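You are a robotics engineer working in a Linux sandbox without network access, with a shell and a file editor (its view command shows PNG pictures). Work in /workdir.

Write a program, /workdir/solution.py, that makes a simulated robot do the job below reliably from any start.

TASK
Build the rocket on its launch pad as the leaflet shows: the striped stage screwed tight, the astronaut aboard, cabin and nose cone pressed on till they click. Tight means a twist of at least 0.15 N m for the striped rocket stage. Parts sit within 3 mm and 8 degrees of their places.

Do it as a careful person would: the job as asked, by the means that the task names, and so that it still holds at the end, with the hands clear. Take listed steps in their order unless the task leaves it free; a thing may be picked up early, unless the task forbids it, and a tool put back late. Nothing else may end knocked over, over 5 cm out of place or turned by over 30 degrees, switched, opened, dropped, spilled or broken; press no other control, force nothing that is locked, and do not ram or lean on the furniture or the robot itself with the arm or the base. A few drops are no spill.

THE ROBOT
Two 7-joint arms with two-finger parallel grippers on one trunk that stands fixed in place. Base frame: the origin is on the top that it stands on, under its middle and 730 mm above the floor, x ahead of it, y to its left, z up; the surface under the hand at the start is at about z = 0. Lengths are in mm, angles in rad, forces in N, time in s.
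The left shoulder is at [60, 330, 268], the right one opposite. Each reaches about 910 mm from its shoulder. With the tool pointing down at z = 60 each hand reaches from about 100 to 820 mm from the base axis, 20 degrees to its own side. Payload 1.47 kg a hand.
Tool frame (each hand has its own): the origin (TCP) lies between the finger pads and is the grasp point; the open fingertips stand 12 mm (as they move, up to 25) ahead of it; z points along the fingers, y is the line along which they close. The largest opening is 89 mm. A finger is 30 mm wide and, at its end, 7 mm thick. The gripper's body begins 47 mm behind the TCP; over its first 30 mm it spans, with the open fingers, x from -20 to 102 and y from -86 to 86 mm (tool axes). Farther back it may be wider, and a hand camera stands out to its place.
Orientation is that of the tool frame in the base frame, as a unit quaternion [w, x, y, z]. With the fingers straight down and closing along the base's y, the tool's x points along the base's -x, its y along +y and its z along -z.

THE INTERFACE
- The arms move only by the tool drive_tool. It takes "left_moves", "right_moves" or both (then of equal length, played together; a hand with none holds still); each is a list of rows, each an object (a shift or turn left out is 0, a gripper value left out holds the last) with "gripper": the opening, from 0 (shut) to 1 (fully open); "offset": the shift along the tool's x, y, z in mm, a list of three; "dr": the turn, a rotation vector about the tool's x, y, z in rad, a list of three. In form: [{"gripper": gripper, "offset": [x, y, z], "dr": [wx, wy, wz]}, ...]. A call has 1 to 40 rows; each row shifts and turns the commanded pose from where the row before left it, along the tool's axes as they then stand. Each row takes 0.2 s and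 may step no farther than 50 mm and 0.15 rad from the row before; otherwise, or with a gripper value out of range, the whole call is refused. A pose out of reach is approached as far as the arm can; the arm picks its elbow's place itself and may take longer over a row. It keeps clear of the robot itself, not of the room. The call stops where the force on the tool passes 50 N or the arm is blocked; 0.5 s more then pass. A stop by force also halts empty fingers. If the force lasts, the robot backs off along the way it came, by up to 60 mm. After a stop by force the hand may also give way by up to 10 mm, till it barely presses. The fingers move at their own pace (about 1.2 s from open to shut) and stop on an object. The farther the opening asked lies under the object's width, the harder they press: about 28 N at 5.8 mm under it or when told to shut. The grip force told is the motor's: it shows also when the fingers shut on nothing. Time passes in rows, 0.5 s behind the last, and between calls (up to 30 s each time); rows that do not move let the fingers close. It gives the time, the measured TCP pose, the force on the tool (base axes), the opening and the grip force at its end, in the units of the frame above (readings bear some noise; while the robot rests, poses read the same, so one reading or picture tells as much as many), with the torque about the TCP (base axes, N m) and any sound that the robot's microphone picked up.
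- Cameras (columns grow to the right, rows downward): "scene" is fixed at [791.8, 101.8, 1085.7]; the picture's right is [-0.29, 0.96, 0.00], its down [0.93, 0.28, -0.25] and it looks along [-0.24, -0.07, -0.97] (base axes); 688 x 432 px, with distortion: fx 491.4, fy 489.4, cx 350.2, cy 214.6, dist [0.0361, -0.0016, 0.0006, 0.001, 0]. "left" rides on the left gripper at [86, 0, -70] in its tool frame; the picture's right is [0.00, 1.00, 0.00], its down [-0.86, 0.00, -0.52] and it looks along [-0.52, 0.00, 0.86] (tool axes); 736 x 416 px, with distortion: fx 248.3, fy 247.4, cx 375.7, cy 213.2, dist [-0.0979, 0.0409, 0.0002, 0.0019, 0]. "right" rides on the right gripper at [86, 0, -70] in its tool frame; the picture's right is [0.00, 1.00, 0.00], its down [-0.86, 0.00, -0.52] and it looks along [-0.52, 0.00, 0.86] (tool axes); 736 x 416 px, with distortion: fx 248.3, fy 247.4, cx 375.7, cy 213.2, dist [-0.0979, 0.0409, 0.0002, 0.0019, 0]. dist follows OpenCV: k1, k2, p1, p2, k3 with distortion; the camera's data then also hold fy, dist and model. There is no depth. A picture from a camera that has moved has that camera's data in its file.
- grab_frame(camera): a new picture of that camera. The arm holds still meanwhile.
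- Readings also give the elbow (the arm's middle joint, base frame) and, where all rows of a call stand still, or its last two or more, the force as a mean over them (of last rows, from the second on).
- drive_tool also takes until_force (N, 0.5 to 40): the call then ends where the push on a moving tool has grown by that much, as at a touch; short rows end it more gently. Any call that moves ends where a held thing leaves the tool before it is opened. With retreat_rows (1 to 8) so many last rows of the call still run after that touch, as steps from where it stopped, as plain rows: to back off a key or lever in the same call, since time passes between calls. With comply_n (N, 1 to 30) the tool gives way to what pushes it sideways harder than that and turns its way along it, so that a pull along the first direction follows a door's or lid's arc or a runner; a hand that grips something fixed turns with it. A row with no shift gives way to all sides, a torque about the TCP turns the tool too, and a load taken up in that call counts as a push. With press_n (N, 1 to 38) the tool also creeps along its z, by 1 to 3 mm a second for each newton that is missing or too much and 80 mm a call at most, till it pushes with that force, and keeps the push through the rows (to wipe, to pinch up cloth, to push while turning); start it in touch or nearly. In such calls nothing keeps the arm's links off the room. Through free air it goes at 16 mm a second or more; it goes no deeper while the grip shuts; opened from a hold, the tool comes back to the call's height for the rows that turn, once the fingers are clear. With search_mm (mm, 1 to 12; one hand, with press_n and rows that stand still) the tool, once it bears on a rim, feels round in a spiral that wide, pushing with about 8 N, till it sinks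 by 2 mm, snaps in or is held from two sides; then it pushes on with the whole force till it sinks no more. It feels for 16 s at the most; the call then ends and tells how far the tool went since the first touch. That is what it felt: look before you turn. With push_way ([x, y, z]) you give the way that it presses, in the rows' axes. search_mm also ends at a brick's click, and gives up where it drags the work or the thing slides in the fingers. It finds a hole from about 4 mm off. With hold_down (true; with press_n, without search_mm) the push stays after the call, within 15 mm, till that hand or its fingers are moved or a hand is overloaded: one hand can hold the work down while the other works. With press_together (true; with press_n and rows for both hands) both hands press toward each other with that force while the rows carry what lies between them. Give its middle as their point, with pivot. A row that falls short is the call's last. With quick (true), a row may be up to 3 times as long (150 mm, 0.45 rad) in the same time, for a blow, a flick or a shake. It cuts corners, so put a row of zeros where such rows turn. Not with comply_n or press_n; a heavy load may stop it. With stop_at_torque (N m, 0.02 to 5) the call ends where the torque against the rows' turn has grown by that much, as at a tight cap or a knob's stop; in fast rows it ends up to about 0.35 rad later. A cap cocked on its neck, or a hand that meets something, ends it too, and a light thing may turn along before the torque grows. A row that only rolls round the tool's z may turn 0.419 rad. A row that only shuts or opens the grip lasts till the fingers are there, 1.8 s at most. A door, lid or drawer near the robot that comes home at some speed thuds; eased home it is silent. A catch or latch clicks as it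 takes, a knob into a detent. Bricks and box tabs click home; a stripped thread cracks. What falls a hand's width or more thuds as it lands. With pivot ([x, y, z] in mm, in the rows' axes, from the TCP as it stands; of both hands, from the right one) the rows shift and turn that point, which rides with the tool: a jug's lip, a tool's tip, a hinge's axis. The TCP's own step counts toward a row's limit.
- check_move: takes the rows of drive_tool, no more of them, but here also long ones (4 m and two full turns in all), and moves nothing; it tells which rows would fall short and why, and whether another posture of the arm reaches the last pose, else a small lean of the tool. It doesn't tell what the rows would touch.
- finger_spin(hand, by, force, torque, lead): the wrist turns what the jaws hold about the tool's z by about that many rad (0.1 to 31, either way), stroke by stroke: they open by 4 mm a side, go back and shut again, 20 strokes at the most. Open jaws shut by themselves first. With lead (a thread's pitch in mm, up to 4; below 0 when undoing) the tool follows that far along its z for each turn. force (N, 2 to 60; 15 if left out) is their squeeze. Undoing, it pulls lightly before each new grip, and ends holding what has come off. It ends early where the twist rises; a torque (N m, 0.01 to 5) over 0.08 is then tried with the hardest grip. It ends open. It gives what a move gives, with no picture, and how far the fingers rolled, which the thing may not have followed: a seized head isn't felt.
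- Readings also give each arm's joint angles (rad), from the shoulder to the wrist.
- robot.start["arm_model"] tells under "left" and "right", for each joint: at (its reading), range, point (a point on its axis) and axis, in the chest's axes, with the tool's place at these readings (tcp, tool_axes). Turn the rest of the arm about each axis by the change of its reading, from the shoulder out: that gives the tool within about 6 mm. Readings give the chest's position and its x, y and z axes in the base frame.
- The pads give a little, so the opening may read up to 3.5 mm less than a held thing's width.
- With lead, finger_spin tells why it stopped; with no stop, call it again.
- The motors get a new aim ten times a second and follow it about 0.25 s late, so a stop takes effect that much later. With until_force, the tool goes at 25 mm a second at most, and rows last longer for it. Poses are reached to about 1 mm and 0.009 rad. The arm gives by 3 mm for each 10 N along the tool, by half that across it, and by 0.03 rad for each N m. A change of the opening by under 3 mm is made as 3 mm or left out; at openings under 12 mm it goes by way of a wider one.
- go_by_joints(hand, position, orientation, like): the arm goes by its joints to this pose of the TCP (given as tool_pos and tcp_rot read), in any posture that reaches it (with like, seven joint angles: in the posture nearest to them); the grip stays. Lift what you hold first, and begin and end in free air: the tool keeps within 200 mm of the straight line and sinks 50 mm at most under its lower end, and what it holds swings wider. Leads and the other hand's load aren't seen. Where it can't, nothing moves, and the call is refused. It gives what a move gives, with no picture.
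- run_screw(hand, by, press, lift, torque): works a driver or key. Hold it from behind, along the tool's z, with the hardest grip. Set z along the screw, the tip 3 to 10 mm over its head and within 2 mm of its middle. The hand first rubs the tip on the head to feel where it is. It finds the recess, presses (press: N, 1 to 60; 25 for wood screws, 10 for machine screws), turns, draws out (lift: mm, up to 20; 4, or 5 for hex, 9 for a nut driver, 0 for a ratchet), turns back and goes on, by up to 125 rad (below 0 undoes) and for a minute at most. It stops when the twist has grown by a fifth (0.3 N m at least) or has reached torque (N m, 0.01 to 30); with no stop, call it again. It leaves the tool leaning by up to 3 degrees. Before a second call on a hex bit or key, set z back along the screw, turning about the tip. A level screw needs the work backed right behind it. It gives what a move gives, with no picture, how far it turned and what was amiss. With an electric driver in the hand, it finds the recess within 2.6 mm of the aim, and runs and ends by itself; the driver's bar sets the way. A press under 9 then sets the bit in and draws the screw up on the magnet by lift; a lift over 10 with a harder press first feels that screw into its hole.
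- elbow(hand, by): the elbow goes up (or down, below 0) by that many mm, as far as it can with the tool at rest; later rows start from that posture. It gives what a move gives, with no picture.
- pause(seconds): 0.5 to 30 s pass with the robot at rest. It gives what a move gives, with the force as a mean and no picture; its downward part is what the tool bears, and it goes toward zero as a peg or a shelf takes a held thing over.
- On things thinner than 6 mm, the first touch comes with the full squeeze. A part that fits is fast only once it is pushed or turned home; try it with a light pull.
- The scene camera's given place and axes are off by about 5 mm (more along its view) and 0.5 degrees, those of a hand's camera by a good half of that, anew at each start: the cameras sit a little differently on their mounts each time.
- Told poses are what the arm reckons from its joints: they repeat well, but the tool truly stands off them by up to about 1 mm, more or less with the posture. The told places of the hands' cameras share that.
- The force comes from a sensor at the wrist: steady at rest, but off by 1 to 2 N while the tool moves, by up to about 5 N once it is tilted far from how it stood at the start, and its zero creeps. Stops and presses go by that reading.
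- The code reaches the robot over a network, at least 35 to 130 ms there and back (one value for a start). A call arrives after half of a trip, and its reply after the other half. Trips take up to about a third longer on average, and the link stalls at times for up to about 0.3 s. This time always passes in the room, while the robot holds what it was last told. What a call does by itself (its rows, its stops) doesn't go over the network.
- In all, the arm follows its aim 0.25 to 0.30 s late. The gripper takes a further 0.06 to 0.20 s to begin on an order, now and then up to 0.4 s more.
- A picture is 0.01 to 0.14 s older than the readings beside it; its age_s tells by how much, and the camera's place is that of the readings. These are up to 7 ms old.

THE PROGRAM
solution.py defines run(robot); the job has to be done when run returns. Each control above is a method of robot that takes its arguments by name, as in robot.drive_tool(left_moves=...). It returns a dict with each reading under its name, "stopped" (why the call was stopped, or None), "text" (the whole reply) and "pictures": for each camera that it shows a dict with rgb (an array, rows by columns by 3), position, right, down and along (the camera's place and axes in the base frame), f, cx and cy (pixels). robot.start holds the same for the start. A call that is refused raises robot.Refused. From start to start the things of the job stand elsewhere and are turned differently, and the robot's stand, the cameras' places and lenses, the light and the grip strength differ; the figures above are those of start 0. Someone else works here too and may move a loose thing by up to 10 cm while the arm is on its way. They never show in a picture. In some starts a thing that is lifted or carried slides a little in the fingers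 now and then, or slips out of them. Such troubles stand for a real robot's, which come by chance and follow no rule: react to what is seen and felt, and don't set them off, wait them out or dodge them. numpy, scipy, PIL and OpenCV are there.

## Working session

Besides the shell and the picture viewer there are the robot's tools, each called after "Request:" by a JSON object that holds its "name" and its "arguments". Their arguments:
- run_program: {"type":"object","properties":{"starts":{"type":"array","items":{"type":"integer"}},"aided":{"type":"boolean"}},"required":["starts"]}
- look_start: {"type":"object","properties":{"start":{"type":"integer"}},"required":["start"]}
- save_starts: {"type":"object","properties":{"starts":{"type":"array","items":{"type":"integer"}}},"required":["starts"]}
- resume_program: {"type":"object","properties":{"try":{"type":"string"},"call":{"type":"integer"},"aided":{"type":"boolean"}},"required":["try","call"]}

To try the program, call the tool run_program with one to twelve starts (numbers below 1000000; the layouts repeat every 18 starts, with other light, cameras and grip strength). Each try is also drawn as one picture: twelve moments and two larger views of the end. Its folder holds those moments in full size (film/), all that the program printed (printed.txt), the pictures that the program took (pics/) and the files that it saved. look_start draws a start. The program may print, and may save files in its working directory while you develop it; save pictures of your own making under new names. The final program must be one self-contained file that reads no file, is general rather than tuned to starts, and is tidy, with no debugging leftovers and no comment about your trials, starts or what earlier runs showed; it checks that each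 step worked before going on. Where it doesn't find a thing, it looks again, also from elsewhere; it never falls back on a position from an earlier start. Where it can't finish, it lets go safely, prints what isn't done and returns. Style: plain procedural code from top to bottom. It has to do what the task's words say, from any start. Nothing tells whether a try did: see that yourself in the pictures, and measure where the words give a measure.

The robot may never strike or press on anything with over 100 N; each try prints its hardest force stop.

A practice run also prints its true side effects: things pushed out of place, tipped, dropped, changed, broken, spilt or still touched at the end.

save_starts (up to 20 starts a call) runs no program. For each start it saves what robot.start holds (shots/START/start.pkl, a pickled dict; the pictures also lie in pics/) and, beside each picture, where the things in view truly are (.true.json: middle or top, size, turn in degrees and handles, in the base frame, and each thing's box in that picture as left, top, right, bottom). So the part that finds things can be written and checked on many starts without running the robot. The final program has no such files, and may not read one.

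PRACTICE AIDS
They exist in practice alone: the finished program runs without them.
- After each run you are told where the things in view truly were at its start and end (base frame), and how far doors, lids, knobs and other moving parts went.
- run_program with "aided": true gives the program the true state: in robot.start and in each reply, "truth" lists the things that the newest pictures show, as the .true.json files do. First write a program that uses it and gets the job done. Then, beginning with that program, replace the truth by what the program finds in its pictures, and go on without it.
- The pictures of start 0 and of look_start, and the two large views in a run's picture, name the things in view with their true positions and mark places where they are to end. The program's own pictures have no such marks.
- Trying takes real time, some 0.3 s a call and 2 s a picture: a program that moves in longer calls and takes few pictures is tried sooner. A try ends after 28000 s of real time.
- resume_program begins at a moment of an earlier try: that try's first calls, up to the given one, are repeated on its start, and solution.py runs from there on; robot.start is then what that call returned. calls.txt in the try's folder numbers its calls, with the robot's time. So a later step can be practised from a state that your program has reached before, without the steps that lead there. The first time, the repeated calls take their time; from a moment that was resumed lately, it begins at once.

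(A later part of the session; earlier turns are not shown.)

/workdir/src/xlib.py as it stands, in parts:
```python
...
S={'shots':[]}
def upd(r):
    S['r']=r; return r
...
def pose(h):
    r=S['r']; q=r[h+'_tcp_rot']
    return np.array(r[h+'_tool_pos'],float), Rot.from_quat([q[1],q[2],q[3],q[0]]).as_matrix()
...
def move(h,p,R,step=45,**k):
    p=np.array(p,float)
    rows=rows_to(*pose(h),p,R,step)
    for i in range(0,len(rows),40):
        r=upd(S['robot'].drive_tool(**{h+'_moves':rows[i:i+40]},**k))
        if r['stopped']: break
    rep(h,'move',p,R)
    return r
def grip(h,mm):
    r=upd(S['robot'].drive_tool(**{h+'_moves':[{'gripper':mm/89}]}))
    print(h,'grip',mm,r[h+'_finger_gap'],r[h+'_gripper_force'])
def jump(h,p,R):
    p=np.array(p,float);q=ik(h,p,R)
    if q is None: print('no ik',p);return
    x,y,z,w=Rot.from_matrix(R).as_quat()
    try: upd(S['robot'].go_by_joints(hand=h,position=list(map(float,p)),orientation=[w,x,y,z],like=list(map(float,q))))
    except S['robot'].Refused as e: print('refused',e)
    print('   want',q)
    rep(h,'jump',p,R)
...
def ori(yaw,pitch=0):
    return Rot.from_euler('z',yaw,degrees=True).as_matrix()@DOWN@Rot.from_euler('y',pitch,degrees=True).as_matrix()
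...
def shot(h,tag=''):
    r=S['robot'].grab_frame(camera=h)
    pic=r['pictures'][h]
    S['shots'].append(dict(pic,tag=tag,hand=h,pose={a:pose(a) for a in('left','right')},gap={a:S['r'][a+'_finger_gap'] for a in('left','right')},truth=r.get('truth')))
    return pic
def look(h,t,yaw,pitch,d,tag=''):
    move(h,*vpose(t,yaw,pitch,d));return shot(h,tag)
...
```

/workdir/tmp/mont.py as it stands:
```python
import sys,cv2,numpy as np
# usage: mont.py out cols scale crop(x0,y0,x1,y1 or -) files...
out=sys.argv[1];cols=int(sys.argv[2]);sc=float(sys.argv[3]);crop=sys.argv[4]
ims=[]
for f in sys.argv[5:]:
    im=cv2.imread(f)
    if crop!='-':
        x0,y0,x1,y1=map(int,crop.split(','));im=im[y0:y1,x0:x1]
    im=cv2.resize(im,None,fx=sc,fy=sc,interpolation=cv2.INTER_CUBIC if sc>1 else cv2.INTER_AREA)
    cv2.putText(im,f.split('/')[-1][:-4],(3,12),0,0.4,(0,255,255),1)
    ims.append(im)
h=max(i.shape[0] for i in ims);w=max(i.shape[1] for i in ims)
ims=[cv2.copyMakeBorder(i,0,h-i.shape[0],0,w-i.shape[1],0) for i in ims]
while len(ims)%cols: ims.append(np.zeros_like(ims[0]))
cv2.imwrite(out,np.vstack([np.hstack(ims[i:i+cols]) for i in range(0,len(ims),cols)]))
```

Request:
{"name": "run_program", "arguments": {"starts": [0]}}

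```text
start 0: the program ran to its end; ended at 58 s after 49 calls; force stops 0; side effects: none; picture: runs/004_start0/film.png
truly, at the start (base frame, mm): launch pad middle [457.0, 16.0, 52.0], turned 115.0 degrees; rocket nozzle middle [441.0, -149.0, 12.0], turned -55.0 degrees; slotted tail section middle [431.0, -313.0, 34.0], turned -164.0 degrees; locking ring middle [534.0, -254.0, 17.0], turned 102.0 degrees; rocket fin middle [587.0, 275.0, 43.0], turned 85.0 degrees; rocket fin middle [537.0, 279.0, 43.0], turned 85.0 degrees; rocket fin middle [488.0, 283.0, 43.0], turned 85.0 degrees; rocket fin middle [438.0, 287.0, 43.0], turned 85.0 degrees; astronaut figure middle [451.0, 170.0, 23.0], turned -25.0 degrees; striped rocket stage middle [647.0, -34.0, 29.0], turned 164.0 degrees; rocket cabin middle [592.0, 122.0, 20.0], turned 91.0 degrees; nose cone middle [398.0, 404.0, 31.0], turned -147.0 degrees; toy rocket leaflet middle [174.0, 6.0, 133.0], turned 89.0 degrees; hull board middle [491.0, -296.0, 6.0], turned 88.0 degrees; fin board middle [527.0, 341.0, 17.0], turned 85.0 degrees
truly, at the end (base frame, mm): launch pad middle [457.0, 16.0, 52.0], turned 115.0 degrees; rocket nozzle middle [441.0, -149.0, 12.0], turned -55.0 degrees; slotted tail section middle [431.0, -313.0, 34.0], turned -164.0 degrees; locking ring middle [534.0, -254.0, 17.0], turned 102.0 degrees; rocket fin middle [587.0, 275.0, 43.0], turned 85.0 degrees; rocket fin middle [537.0, 279.0, 43.0], turned 85.0 degrees; rocket fin middle [488.0, 283.0, 43.0], turned 85.0 degrees; rocket fin middle [438.0, 287.0, 43.0], turned 85.0 degrees; astronaut figure middle [451.0, 170.0, 23.0], turned -25.0 degrees; striped rocket stage middle [647.0, -34.0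, 29.0], turned 164.0 degrees; rocket cabin middle [592.0, 122.0, 20.0], turned 91.0 degrees; nose cone middle [398.0, 404.0, 31.0], turned -147.0 degrees; hull board middle [491.0, -296.0, 6.0], turned 88.0 degrees; fin board middle [527.0, 341.0, 17.0], turned 85.0 degrees; toy rocket leaflet middle [174.0, 6.0, 133.0], turned 89.0 degrees
ne [0.83 0.01 0.3  1.94 0.24 1.31 1.04] t 11.1
left move [206. 100. 256.] err [-0.9 -1.1  0.3] [ 4. -1. -1.] None [ 0.7  -0.56  0.11  2.45  0.25  1.45  0.74] t 13.6
left move [256. 100. 156.] err [-0.6 -0.1  0.6] [ 6. -7. -1.] None [ 0.65 -0.32  0.09  2.56  0.23  1.12  0.61] t 15.0
left move [ 256. -100.  156.] err [1.2 0.8 1.7] [-9.  9. -5.] None [0.79 0.18 0.27 2.03 0.2  1.07 0.95] t 17.5
left move [420. 100. 330.] err [ 1.5 -0.5  0.4] [-2. -1.  5.] None [ 0.53 -0.17  0.03  1.93  0.01  1.38  0.03] t 19.6
left move [457.   4. 163.] err [-0.6  0.1 -1.4] [-4.  1. -3.] None [ 0.59  0.21  0.1   1.97 -0.02  0.95 -0.86] t 22.7
left move [466.   7. 163.] err [ 0.2 -0.9  0.3] [ 2. -1.  0.] None [ 0.64  0.23  0.03  1.95 -0.01  0.96 -0.11] t 24.6
left move [469.  16. 163.] err [-0.9  0.1  0.8] [ 2. -0.  4.] None [ 0.69  0.22 -0.04  1.96  0.01  0.96  0.65] t 26.6
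left move [466.  25. 163.] err [ 0.8  0.5 -0.5] [ 1. -2. -2.] None [ 0.81  0.2  -0.18  2.    0.04  0.95  1.4 ] t 28.5
left move [457.  28. 163.] err [-0.3 -0.2  0.5] [-1. -4. -0.] None [ 0.87  0.17 -0.23  2.04  0.05  0.94  2.19] t 30.4
left move [450. 200. 250.] err [-0.2  0.2  0.5] [2. 4. 4.] None [ 0.72 -0.23 -0.36  2.2  -0.09  1.15  0.39] t 33.5
left move [587. 283. 108.] err [ 0.1  0.2 -0.5] [-4.  1. -0.] None [ 0.51  0.38 -0.46  1.96  0.22  0.86 -1.64] t 36.6
left move [581. 281. 108.] err [-0.6  0.1  0.3] [ 4. -2. -6.] None [ 0.67  0.38 -0.61  1.99  0.29  0.85 -0.88] t 38.5
left move [579. 275. 108.] err [ 0.1  0.4 -0.3] [ 2. -0.  2.] None [ 0.77  0.41 -0.72  1.99  0.35  0.87 -0.14] t 40.5
left move [581. 269. 108.] err [ 0.3 -0.7  1. ] [-2. -1. -0.] None [ 0.9   0.48 -0.87  1.97  0.46  0.91  0.58] t 42.4
left move [587. 267. 108.] err [ 0.1  1.1 -0.4] [-1. -1.  1.] None [ 1.    0.58 -1.    1.93  0.6   0.96  1.28] t 44.3
left move [600.   0. 150.] err [ 0.6 -0.2  0.4] [ 6. -0.  4.] None [ 0.95  0.71 -0.57  1.37  0.39  1.18  0.33] t 47.5
left grip 70 70.0 0.0
left move [600.   0. 150.] err [-0.4  0.2  1.2] [-4.  4.  4.] None [ 0.95  0.7  -0.57  1.38  0.39  1.17  0.33] t 49.6
left grip 50 50.0 0.0
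left move [600.   0. 150.] err [-0.7 -0.3 -0.2] [-6.  0.  4.] None [ 0.95  0.7  -0.57  1.38  0.39  1.17  0.33] t 52.0
left grip 30 30.0 0.1
left move [600.   0. 150.] err [ 0.4  0.2 -0.5] [-6.  0. -6.] None [ 0.95  0.7  -0.57  1.38  0.39  1.17  0.34] t 54.2
left grip 10 10.0 0.1
left move [600.   0. 150.] err [0.1 0.1 0.9] [6. 6. 6.] None [ 0.95  0.7  -0.57  1.38  0.38  1.17  0.34] t 56.4
left grip 0 0.0 22.8
```

```bash
cd /workdir; head -32 runs/004_start0/printed.txt | cut -c1-200; ls runs/004_start0/pics/*.png | xargs -n1 basename | tr '\n' ' '; P=runs/004_start0/pics; F=($(ls $P/*left.png)); python3 tmp/mont.py tmp/a.png 2 1.5 130,20,620,380 ${F[@]:2:4}
```

```text
[368.27 132.92 326.47] [ 349.53 -176.34  332.36]
   want [-0.2  -0.45  0.    2.26 -0.    1.33 -0.2 ]
right jump [ 400. -400.  300.] err [-0.1 -0.5  0. ] [-2.  0.  2.] None [-0.19 -0.45 -0.01  2.26 -0.01  1.33 -0.2 ] t 3.3
   want [ 0.57 -0.18  0.    1.94  0.    1.38  0.04]
left jump [420. 100. 330.] err [ 0.2 -0.3  0.3] [ 4. -1.  0.] None [ 0.6  -0.17 -0.03  1.94 -0.01  1.38  0.05] t 6.9
time_s: 6.9
left_tool_pos: [420.2, 99.7, 330.3]
left_tcp_rot: [-0.002, 0.966, -0.259, 0.0]
left_wrist_force: [0.4, 0.3, 0.2]
left_wrist_torque: [-0.03, 0.06, 0.0]
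left_finger_gap: 88.8
left_gripper_force: 0.1
left_joint angles: [0.604, -0.175, -0.03, 1.936, -0.009, 1.382, 0.054]
left_elbow: [61.9, 331.1, 566.3]
right_tool_pos: [399.9, -400.3, 299.9]
right_tcp_rot: [0.001, 1.0, 0.0, 0.0]
right_wrist_force: [0.1, 0.1, -0.1]
right_wrist_torque: [-0.01, 0.01, 0.0]
right_finger_gap: 88.8
right_gripper_force: 0.1
right_joint angles: [-0.188, -0.45, -0.012, 2.265, -0.007, 1.325, -0.197]
right_elbow: [-18.8, -315.9, 555.0]
chest position: [-0.0, -0.0, 268.0]
chest axes: [[1.0, 0.0, 0.0], [0.0, 1.0, 0.0], [0.0, 0.0, 1.0]]
left move [327.  -0. 313.] err [-0.5  0.4  0.5] [-4.  1.  1.] None [ 0.67 -0.04  0.11  1.83  0.19  1.54  0.76] t 8.6
left move [ 206. -100.  256.] err [ 1.2  0.8 -0.1] [-2. -1.  2.] None [0.83 0.01 0.3  1.94 0.24 1.31 1.04] t 11.1
left move [206. 100. 256.] err [-0.9 -1.1  0.3] [ 4. -1. -1.] None [ 0.7  -0.56  0.11  2.45  0.25  1.45  0.74] t 13.6
left move [256. 100. 156.] err [-0.6 -0.1  0.6] [ 6. -7. -1.] None [ 0.65 -0.32  0.09  2.56  0.23  1.12  0.61] t 15.0
left move [ 256. -100.  156.] err [1.2 0.8 1.7] [-9.  9. -5.] None [0.79 0.18 0.27 2.03 0.2  1.07 0.95] t 17.5
left move [420. 100. 330.] err [ 1.5 -0.5  0.4] [-2. -1.  5.] None [ 0.53 -0.17  0.03  1.93  0.01  1.38  0.03] t 19.6
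left move [457.   4. 163.] err [-0.6  0.1 -1.4] [-4.  1. -3.] None [ 0.59  0.21  0.1   1.97 -0.02  0.95 -0.86] t 22.7
left move [466.   7. 163.] err [ 0.2 -0.9  0.3] [ 2. -1.  0.] None [ 0.64  0.23  0.03  1.95 -0.01  0.96 -0.11] t 24.6
000_left.png 000_right.png 000_scene.png 005_left.png 007_left.png 010_left.png 012_left.png 014_left.png 018_left.png 020_left.png 023_left.png 025_left.png 028_left.png 032_left.png 034_left.png 036_left.png 039_left.png 041_left.png 045_left.png 048_left.png 052_left.png 055_left.png 058_left.png 
```

View /workdir/tmp/a.png

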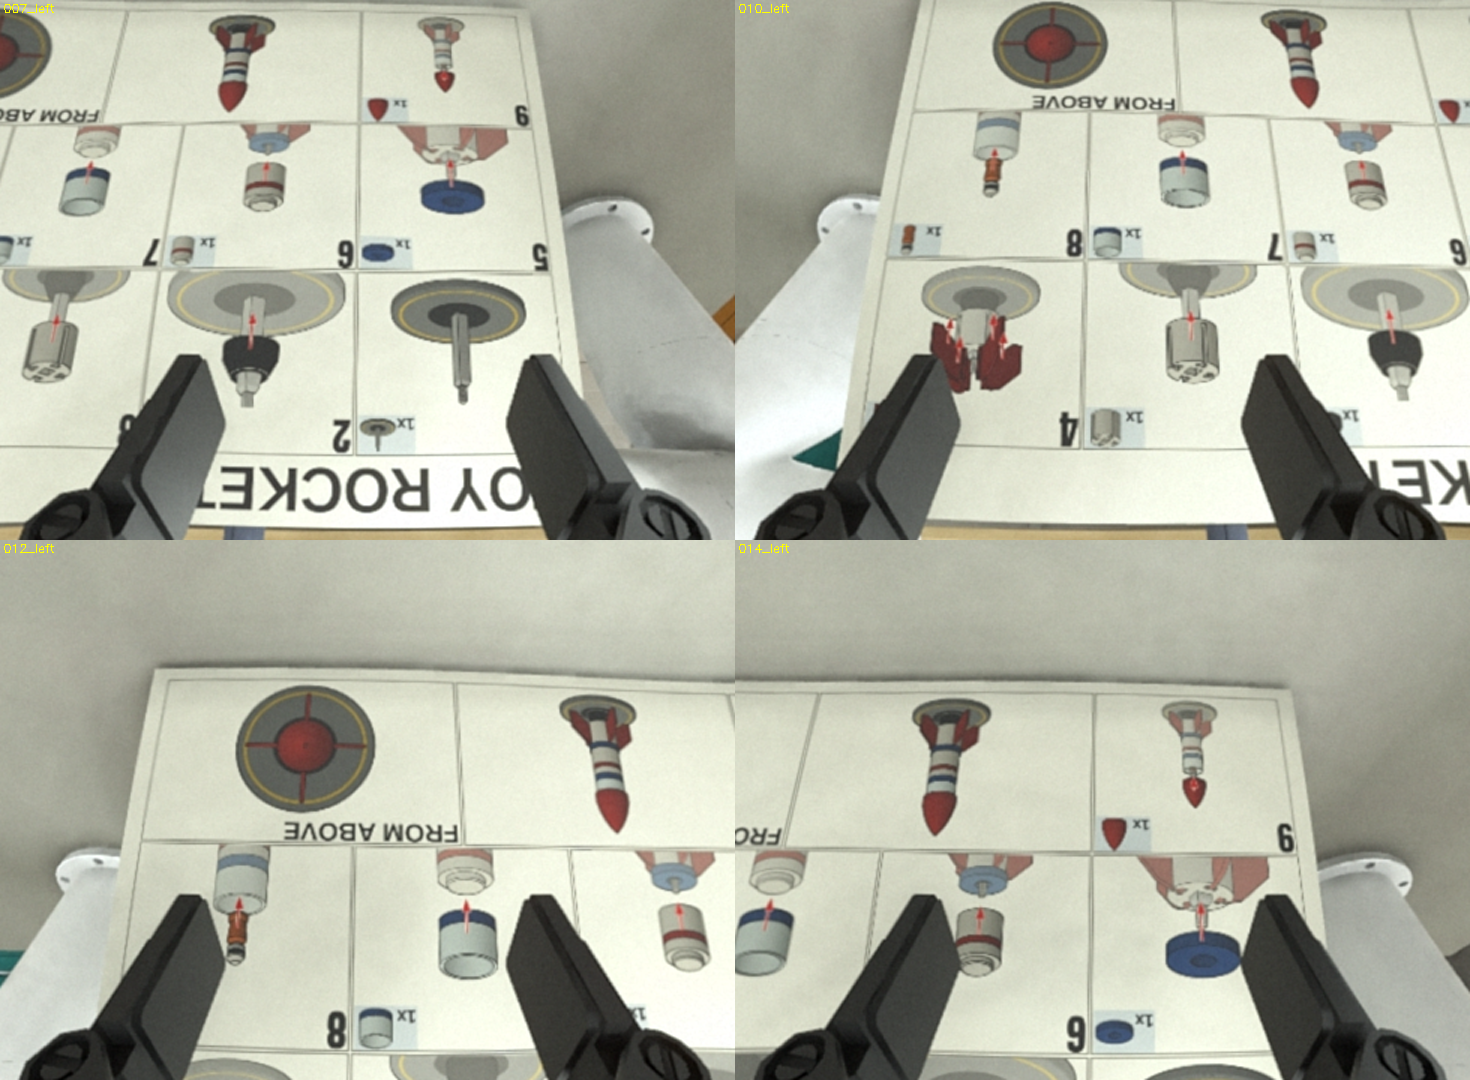

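```bash
cd /workdir; P=runs/004_start0/pics; F=($(ls $P/*left.png)); python3 tmp/mont.py tmp/a.png 3 2 246,93,506,303 ${F[@]:11:5} ${F[@]:8:1}; python3 tmp/mont.py tmp/b.png 2 1 0,150,736,416 ${F[@]:16:5} ${F[@]:8:1}
```

```text
(no output)
```

View /workdir/tmp/a.png

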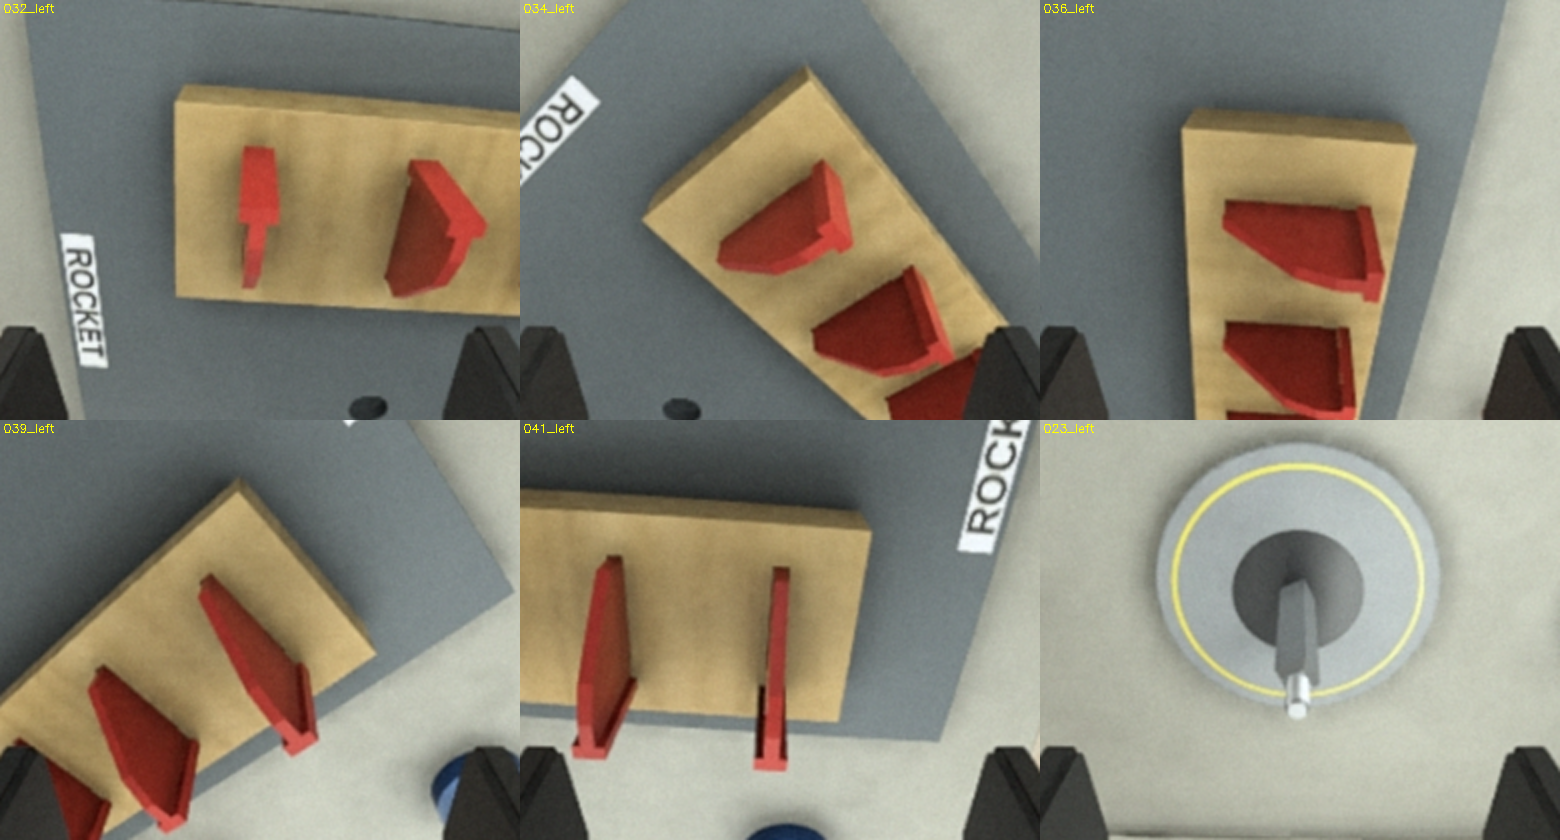

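View /workdir/tmp/b.png

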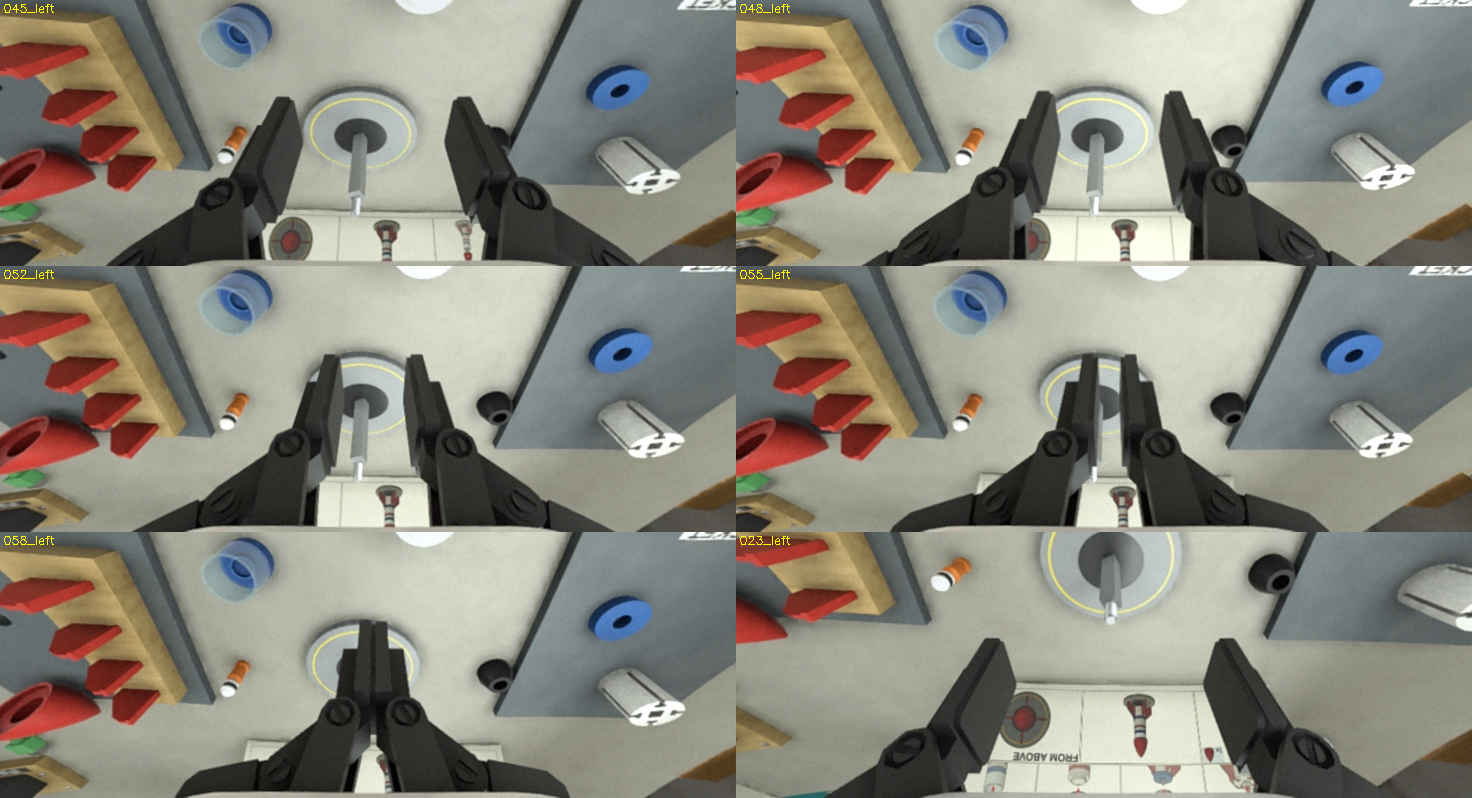

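```bash
cd /workdir; cat > src/x1.py <<'E'
def series(h,t,tag,top,yaws=(110,180,250),d=135):
    t=np.array(t,float)
    move(h,[t[0],t[1],top+110],ori(180))
    for yaw in yaws: look(h,t,yaw,0,d,tag)
    look(h,t+[0,0,0],180,-22,d+45,tag)
    look(h,[t[0],t[1],top],180,31,105,tag)
    look(h,[t[0],t[1],top],110,31,105,tag)
    move(h,[t[0],t[1],top+110],ori(180))
def main(robot):
    jump('left',[420,400,300],ori(180))
    jump('right',[420,-200,300],ori(180))
    for h in ('right','left'):
        move(h,[457,16,260],ori(180))
        for yaw in (70,130,190,250,290): look(h,[457,16,70],yaw,0,170,'pad')
        look(h,[457,16,70],250,-25,200,'pad')
        look(h,[457,16,70],160,-25,200,'pad')
        look(h,[457,16,104],160,31,100,'pad')
        look(h,[457,16,104],250,31,100,'pad')
        for dx,dy in((0,130),(0,-130),(100,0)):
            move(h,[457+dx,16+dy,190],ori(180));shot(h,'pad')
        if h=='right':
            series(h,[441,-149,12],'nozzle',24)
            series(h,[431,-313,40],'tail',56)
            series(h,[534,-254,17],'ring',22)
            series(h,[647,-34,35],'stage',57)
            move(h,[420,-400,300],ori(180))
    series(h,[592,122,25],'cabin',40)
    series(h,[451,170,30],'man',46,d=160)
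    series(h,[398,404,35],'nose',60,d=160)
    series(h,[587,275,55],'fin',73)
    move(h,[600,0,150],ori(180))
    print('TEST')
    def tp():
        p=shot(h,'t');return p['position'],np.array([p['right'],p['down'],p['along']])
    p0,R0=tp()
    for rows in [[{}]]*4+[[{'offset':[.3,0,0]}]]*4+[[{'offset':[0,0,5]}]]*4+[[{'offset':[0,0,-5]},{},{},{}]]*4+[[{'dr':[0,0,.005]}]]*3:
        upd(robot.drive_tool(left_moves=rows));p,R=tp()
        print(rows[0],len(rows),pose(h)[0],p-p0,Rot.from_matrix(R.T@R0).as_rotvec()*1000,S['r']['left_wrist_force'])
    for i in range(2):
        upd(robot.pause(seconds=1));p,R=tp();print('pause',pose(h)[0],p-p0,Rot.from_matrix(R.T@R0).as_rotvec()*1000)
    for g in (89,70,50,30,10,0):
        move(h,[650,40,45],ori(180));grip(h,g);shot(h,'fing')
        r=move(h,[650,40,5],ori(180),step=2,until_force=3)
        print('TOUCH',g,r['left_tool_pos'],r['left_wrist_force'],r['stopped'])
    print(r['text'])
    move(h,[650,40,145],ori(180))
E
cat src/xlib.py src/x1.py > solution.py
```

```text
(no output)
```

Request:
{"name": "run_program", "arguments": {"starts": [0], "aided": true}}

```text
start 0: the program ran to its end; ended at 292 s after 248 calls; force stops 0; side effects: none; picture: runs/005_start0/film.png
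truly, at the start (base frame, mm): launch pad middle [457.0, 16.0, 52.0], turned 115.0 degrees; rocket nozzle middle [441.0, -149.0, 12.0], turned -55.0 degrees; slotted tail section middle [431.0, -313.0, 34.0], turned -164.0 degrees; locking ring middle [534.0, -254.0, 17.0], turned 102.0 degrees; rocket fin middle [587.0, 275.0, 43.0], turned 85.0 degrees; rocket fin middle [537.0, 279.0, 43.0], turned 85.0 degrees; rocket fin middle [488.0, 283.0, 43.0], turned 85.0 degrees; rocket fin middle [438.0, 287.0, 43.0], turned 85.0 degrees; astronaut figure middle [451.0, 170.0, 23.0], turned -25.0 degrees; striped rocket stage middle [647.0, -34.0, 29.0], turned 164.0 degrees; rocket cabin middle [592.0, 122.0, 20.0], turned 91.0 degrees; nose cone middle [398.0, 404.0, 31.0], turned -147.0 degrees; toy rocket leaflet middle [174.0, 6.0, 133.0], turned 89.0 degrees; hull board middle [491.0, -296.0, 6.0], turned 88.0 degrees; fin board middle [527.0, 341.0, 17.0], turned 85.0 degrees
truly, at the end (base frame, mm): launch pad middle [457.0, 16.0, 52.0], turned 115.0 degrees; rocket nozzle middle [444.0, -108.0, 12.0], turned -80.0 degrees; slotted tail section middle [405.0, -268.0, 34.0], turned 179.0 degrees; locking ring middle [546.0, -204.0, 17.0], turned 77.0 degrees; rocket fin middle [587.0, 275.0, 43.0], turned 85.0 degrees; rocket fin middle [537.0, 279.0, 43.0], turned 85.0 degrees; astronaut figure middle [451.0, 170.0, 23.0], turned -25.0 degrees; striped rocket stage middle [647.0, -34.0, 29.0], turned 164.0 degrees; rocket cabin middle [592.0, 122.0, 20.0], turned 91.0 degrees; nose cone middle [398.0, 404.0, 31.0], turned -147.0 degrees; fin board middle [527.0, 341.0, 17.0], turned 85.0 degrees; hull board middle [470.0, -254.0, 6.0], turned 81.0 degrees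; toy rocket leaflet middle [187.0, 62.0, 133.0], turned 77.0 degrees
0 [585.7, 233.9, 114.8] [0.3, -0.2, 0.6] None
left move [650.  40.  45.] err [-64.  191.7  68.2] [-220.  169.  310.] None [ 3.07 -0.73 -2.92  1.35 -3.04 -0.93  2.85] t 266.9
left grip 50 50.0 0.1
left move [650.  40.   5.] err [-63.6 180.8 101.4] [-232.  177.  292.] None [ 3.08 -0.73 -2.91  1.36 -3.04 -0.9   2.88] t 272.7
TOUCH 50 [586.4, 220.8, 106.4] [0.4, -0.2, 0.3] None
left move [650.  40.  45.] err [-62.6 178.9  60.3] [-236.  169.  282.] None [ 3.08 -0.74 -2.91  1.34 -3.04 -0.91  2.9 ] t 273.6
left grip 30 30.0 0.0
left move [650.  40.   5.] err [-62.  168.3  93.2] [-258.  175.  262.] None [ 3.07 -0.76 -2.88  1.35 -3.03 -0.88  2.92] t 279.2
TOUCH 30 [588.0, 208.3, 98.2] [0.1, 0.0, 0.1] None
left move [650.  40.  45.] err [-61.5 166.3  52. ] [-258.  177.  252.] None [ 3.08 -0.76 -2.88  1.35 -3.03 -0.88  2.93] t 280.1
left grip 10 10.0 0.0
left move [650.  40.   5.] err [-61.5 159.   87.1] [-268.  173.  242.] None [ 3.08 -0.77 -2.87  1.35 -3.04 -0.87  2.96] t 285.3
TOUCH 10 [588.5, 199.0, 92.1] [0.0, -0.3, 0.1] None
left move [650.  40.  45.] err [-61.1 157.7  46.2] [-276.  177.  232.] None [ 3.08 -0.77 -2.87  1.35 -3.03 -0.86  2.96] t 286.2
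left grip 0 0.0 23.1
left move [650.  40.   5.] err [-60.8 151.6  82.3] [-286.  175.  221.] None [ 3.08 -0.78 -2.86  1.35 -3.03 -0.85  2.97] t 291.0
TOUCH 0 [589.2, 191.6, 87.3] [-0.2, -0.1, 0.2] None
time_s: 291.0
left_tool_pos: [589.2, 191.6, 87.3]
left_tcp_rot: [0.142, 0.98, -0.11, 0.087]
left_wrist_force: [-0.2, -0.1, 0.2]
left_wrist_torque: [-0.01, -0.01, 0.0]
left_finger_gap: 0.0
left_gripper_force: 23.0
left_joint angles: [3.079, -0.784, -2.861, 1.349, -3.028, -0.853, 2.972]
left_elbow: [303.0, 331.0, 440.0]
left hand out of reach, approached as far as the arm can: row 3 (row 3: joint 1, 5 at its end (1 is at the shoulder); short by 4.0 mm and 0.017 rad)
right_tool_pos: [422.5, -401.1, 300.2]
right_tcp_rot: [0.001, 1.0, 0.002, -0.001]
right_wrist_force: [0.3, -0.8, 0.0]
right_wrist_torque: [0.13, 0.05, 0.0]
right_finger_gap: 88.8
right_gripper_force: 0.1
right_joint angles: [-1.26, 0.459, 1.475, 1.688, 2.679, -1.426, -2.868]
right_elbow: [151.1, -441.9, 528.9]
left joints allow a turn about the tool's z of: [5.934, 0.0]
chest position: [-0.0, -0.0, 268.0]
chest axes: [[1.0, 0.0, 0.0], [0.0, 1.0, 0.0], [0.0, 0.0, 1.0]]
hardest press of base, trunk or arm so far: 49 N
stops so far: 3
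left move [650.  40. 145.] err [-60.5 150.5 -56.9] [-286.  175.  221.] None [ 3.08 -0.78 -2.86  1.35 -3.03 -0.85  2.98] t 291.9
```

```bash
cd /workdir; head -50 runs/005_start0/printed.txt | cut -c1-170
```

```text
   want [-0.19 -0.38  0.    2.21 -0.    1.31 -0.19]
left jump [420. 400. 300.] err [-0.1  0.2 -0.2] [-2.  0. -2.] None [-0.18 -0.38 -0.01  2.21 -0.    1.31 -0.19] t 3.3
   want [ 0.35 -0.33  0.    2.16  0.    1.3   0.35]
right jump [ 420. -200.  300.] err [-0.2  0.4  0.5] [ 4. -0. -2.] None [ 0.35 -0.33 -0.    2.16  0.    1.3   0.34] t 7.3
right move [457.  16. 260.] err [ 0.6 -1.5 -1.5] [-4.  2.  2.] None [ 0.51  0.18  0.23  1.74 -0.04  1.23  0.75] t 9.7
right move [456.  14. 146.] err [0.  0.9 0.5] [-6.  1. -1.] None [ 0.66  0.27  0.06  1.94 -0.01  0.93  2.64] t 14.0
right move [458.  15. 146.] err [-0.7  0.1 -0.8] [1. 2. 3.] None [ 0.55  0.28  0.18  1.94 -0.06  0.93  1.64] t 16.3
right move [459.  16. 146.] err [ 0.8 -0.1 -0.4] [-0.  4.  0.] None [ 0.44  0.29  0.3   1.93 -0.11  0.93  0.62] t 18.6
right move [458.  18. 146.] err [-0.3  0.5  0.7] [ 1. -2. -4.] None [ 0.32  0.31  0.44  1.93 -0.16  0.94 -0.39] t 21.0
right move [456.  18. 146.] err [-0.1 -0.8 -0.1] [ 0. -3.  4.] None [ 0.23  0.32  0.53  1.94 -0.2   0.94 -1.06] t 22.8
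right move [477.  71. 154.] err [-0.2  0.2 -0.3] [ 0. -1. -3.] None [ 0.67  0.86  0.31  0.99 -0.36  1.74 -0.28] t 24.8
right move [512.  -4. 154.] err [ 0.9 -0.6  0.5] [ 5. -4.  2.] None [0.37 0.6  0.16 1.43 0.25 1.41 0.79] t 28.0
right move [422.  29. 100.] err [-0.3 -0.  -0.3] [ 3.  4. -4.] None [ 0.96  0.26 -0.02  2.18 -0.84  0.72  1.94] t 30.4
right move [444. -19. 100.] err [ 0.   0.2 -0.1] [-4.  3.  3.] None [-0.74  0.55  1.21  2.46 -0.8   0.13 -0.12] t 33.7
right move [457. 146. 190.] err [-0.2 -0.1 -0.2] [-4. -4.  4.] None [ 0.35  0.68  0.76  1.38 -0.46  1.27  1.14] t 36.5
right move [ 457. -114.  190.] err [ 1.5  1.2 -0.5] [ 0.  4. -2.] None [-0.35 -0.02  0.85  2.17  0.01  0.98  0.49] t 39.2
right move [557.  16. 190.] err [-0.4  0.7 -0.9] [-2.  2. -0.] None [ 0.06  0.61  0.74  1.48 -0.43  1.22  0.86] t 40.9
right move [ 441. -149.  134.] err [ 0.5 -1.1  0.9] [ 6. -2. -2.] None [-0.46 -0.04  0.9   2.36  0.06  0.81  0.39] t 42.6
right move [ 435. -134.   58.] err [-0.8  0.6 -0.7] [-3.  2. -2.] None [-0.26  0.21  0.73  2.41 -0.25  0.59  1.89] t 45.2
right move [ 425. -149.   58.] err [0.1 0.3 0.2] [ 0.  2. -2.] None [-0.53  0.2   0.96  2.47 -0.29  0.58  0.68] t 47.7
right move [ 435. -164.   58.] err [-0.4 -1.4  0.3] [ 1. -2.  2.] None [-0.81  0.34  1.19  2.44 -0.54  0.65 -0.41] t 51.1
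right move [ 479. -149.   87.] err [ 0.9  0.3 -0. ] [-0. -3. -0.] None [-0.36  0.57  0.81  1.88 -0.26  1.23  0.57] t 53.8
right move [ 404. -149.   25.] err [ 2.7 -1.   4.6] [-10.  16.  -9.] None [-0.05  0.13  0.51  2.63 -1.94  0.32  2.31] t 56.0
right move [ 428. -114.   25.] err [ 2.2 -7.5  2.4] [-23.  -4. -26.] None [ 0.18  0.45  0.57  2.18 -0.87  1.05  2.57] t 58.5
right move [ 441. -149.  134.] err [-7.6  6.6 -7.2] [22. 20. 12.] None [-0.25 -0.05  0.71  2.41  0.07  0.75  0.42] t 61.5
right move [ 431. -313.  166.] err [ 0.3  0.5 -0.1] [ 0.  2. -0.] None [-0.43 -0.28  0.46  2.49  0.16  0.91 -0.08] t 63.7
right move [ 425. -298.   86.] err [ 0.1 -0.8  0. ] [-4. -2.  1.] None [-0.56 -0.1   0.65  2.6   0.11  0.64  1.23] t 67.0
right move [ 415. -313.   86.] err [-0.4  0.3  1. ] [-4. -2.  2.] None [-0.43 -0.14  0.49  2.64  0.11  0.63 -0.03] t 69.5
right move [ 425. -328.   86.] err [-0.4 -0.5 -0.1] [-3. -2. -1.] None [-0.34 -0.1   0.35  2.61  0.05  0.62 -1.25] t 72.0
right move [ 469. -313.  115.] err [ 0.1 -0.8  0.1] [6. 4. 1.] None [-0.35  0.26  0.41  2.05 -0.08  1.24  0.1 ] t 74.8
right move [ 394. -313.   57.] err [ 9.1  4.6 16.9] [27. 33. 24.] None [ 0.33 -0.13 -0.2   3.11  0.15 -0.42 -0.02] t 77.0
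right move [ 418. -278.   57.] err [-12.1  -5.7  -7.8] [-21.  17. -25.] None [ 0.48  0.51  0.16  2.2   2.28 -0.85 -0.59] t 79.5
right move [ 431. -313.  166.] err [  3.8   2.  -10.5] [ -4. -12.   4.] None [-0.48  0.33  0.66  1.92  2.9  -0.99 -2.85] t 82.4
right move [ 534. -254.  132.] err [-0.5  0.3 -1.1] [-8. -6. -4.] None [-0.29  0.76  0.78  1.45  2.58 -1.17 -2.57] t 83.7
right move [ 528. -239.   63.] err [0.2 1.3 0.4] [3. 0. 1.] None [-0.1   0.77  0.49  1.51  2.73 -0.96 -1.42] t 87.0
right move [ 518. -254.   63.] err [-0.5 -0.7 -0.4] [ 6. -0. -2.] None [-0.34  0.81  0.8   1.62  2.48 -1.   -2.46] t 89.7
right move [ 528. -269.   63.] err [-3.   3.3  0.2] [ -2.   3. 239.] None [-0.63  1.55  1.66  1.69  1.6  -1.65 -3.06] t 92.0
right move [ 572. -254.   92.] err [-12.7  -3.8  -7.9] [ -46.   96. -238.] None [ 0.    1.3   0.65  0.58  2.57 -1.65 -3.05] t 95.1
right move [ 497. -254.   23.] err [ 2.   6.6 11. ] [46. 10. 23.] None [ 1.05  0.38 -0.68  2.37  2.45  0.06 -1.96] t 97.5
right move [ 521. -219.   23.] err [  1.2 -19.9   7.4] [-37.  73. -30.] None [ 0.73  0.92 -0.29  1.5   2.69 -0.95 -1.1 ] t 100.1
right move [ 534. -254.  132.] err [ -4.4  10.  -21.4] [34. 10.  8.] None [-0.22  0.72  0.63  1.5   2.72 -1.05 -2.64] t 103.7
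right move [647. -34. 167.] err [ -57.4 -101.5  -27.7] [12.  2.  6.] None [ 0.23  1.22  0.69  0.46  2.51 -1.55 -2.62] t 105.4
right move [641. -19.  81.] err [ -51.3 -115.7   58.8] [   16.    -3. -1204.] None [ 0.24  1.23  0.69  0.44  2.51 -1.55 -2.61] t 106.3
right move [631. -34.  81.] err [-40.8 -98.2  57.3] [14.  8. 18.] None [ 0.24  1.23  0.71  0.45  2.48 -1.55 -2.6 ] t 107.4
right move [641. -49.  81.] err [-51.  -81.8  57.8] [   8.   18. 1220.] None [ 0.24  1.24  0.72  0.44  2.48 -1.55 -2.62] t 108.4
right move [685. -34. 110.] err [-94.5 -97.1  27.9] [ 16. 394.  -3.] None [ 0.24  1.24  0.72  0.44  2.48 -1.55 -2.62] t 109.3
right move [610. -34.  58.] err [ 0.9 -1.2  0.6] [-4. -3.  5.] None [ 0.49  0.87  0.33  1.38  2.17 -0.7  -1.78] t 111.0
right move [634.   1.  58.] err [-14.4 -33.6  14.4] [ 472.   -3. -761.] stopped in row 4 (right hand): the arm was blocked (upper arm on something outside); the commanded
right move [647. -34. 167.] err [-20.4   1.  -70.1] [-59. 402. 240.] None [ 0.52  1.28  0.53  0.47  2.27 -1.25 -2.07] t 114.4
right move [ 420. -400.  300.] err [ 2.5 -1.5  0. ] [-2. -2. -4.] None [-1.26  0.46  1.47  1.69  2.68 -1.42 -2.87] t 118.2
```

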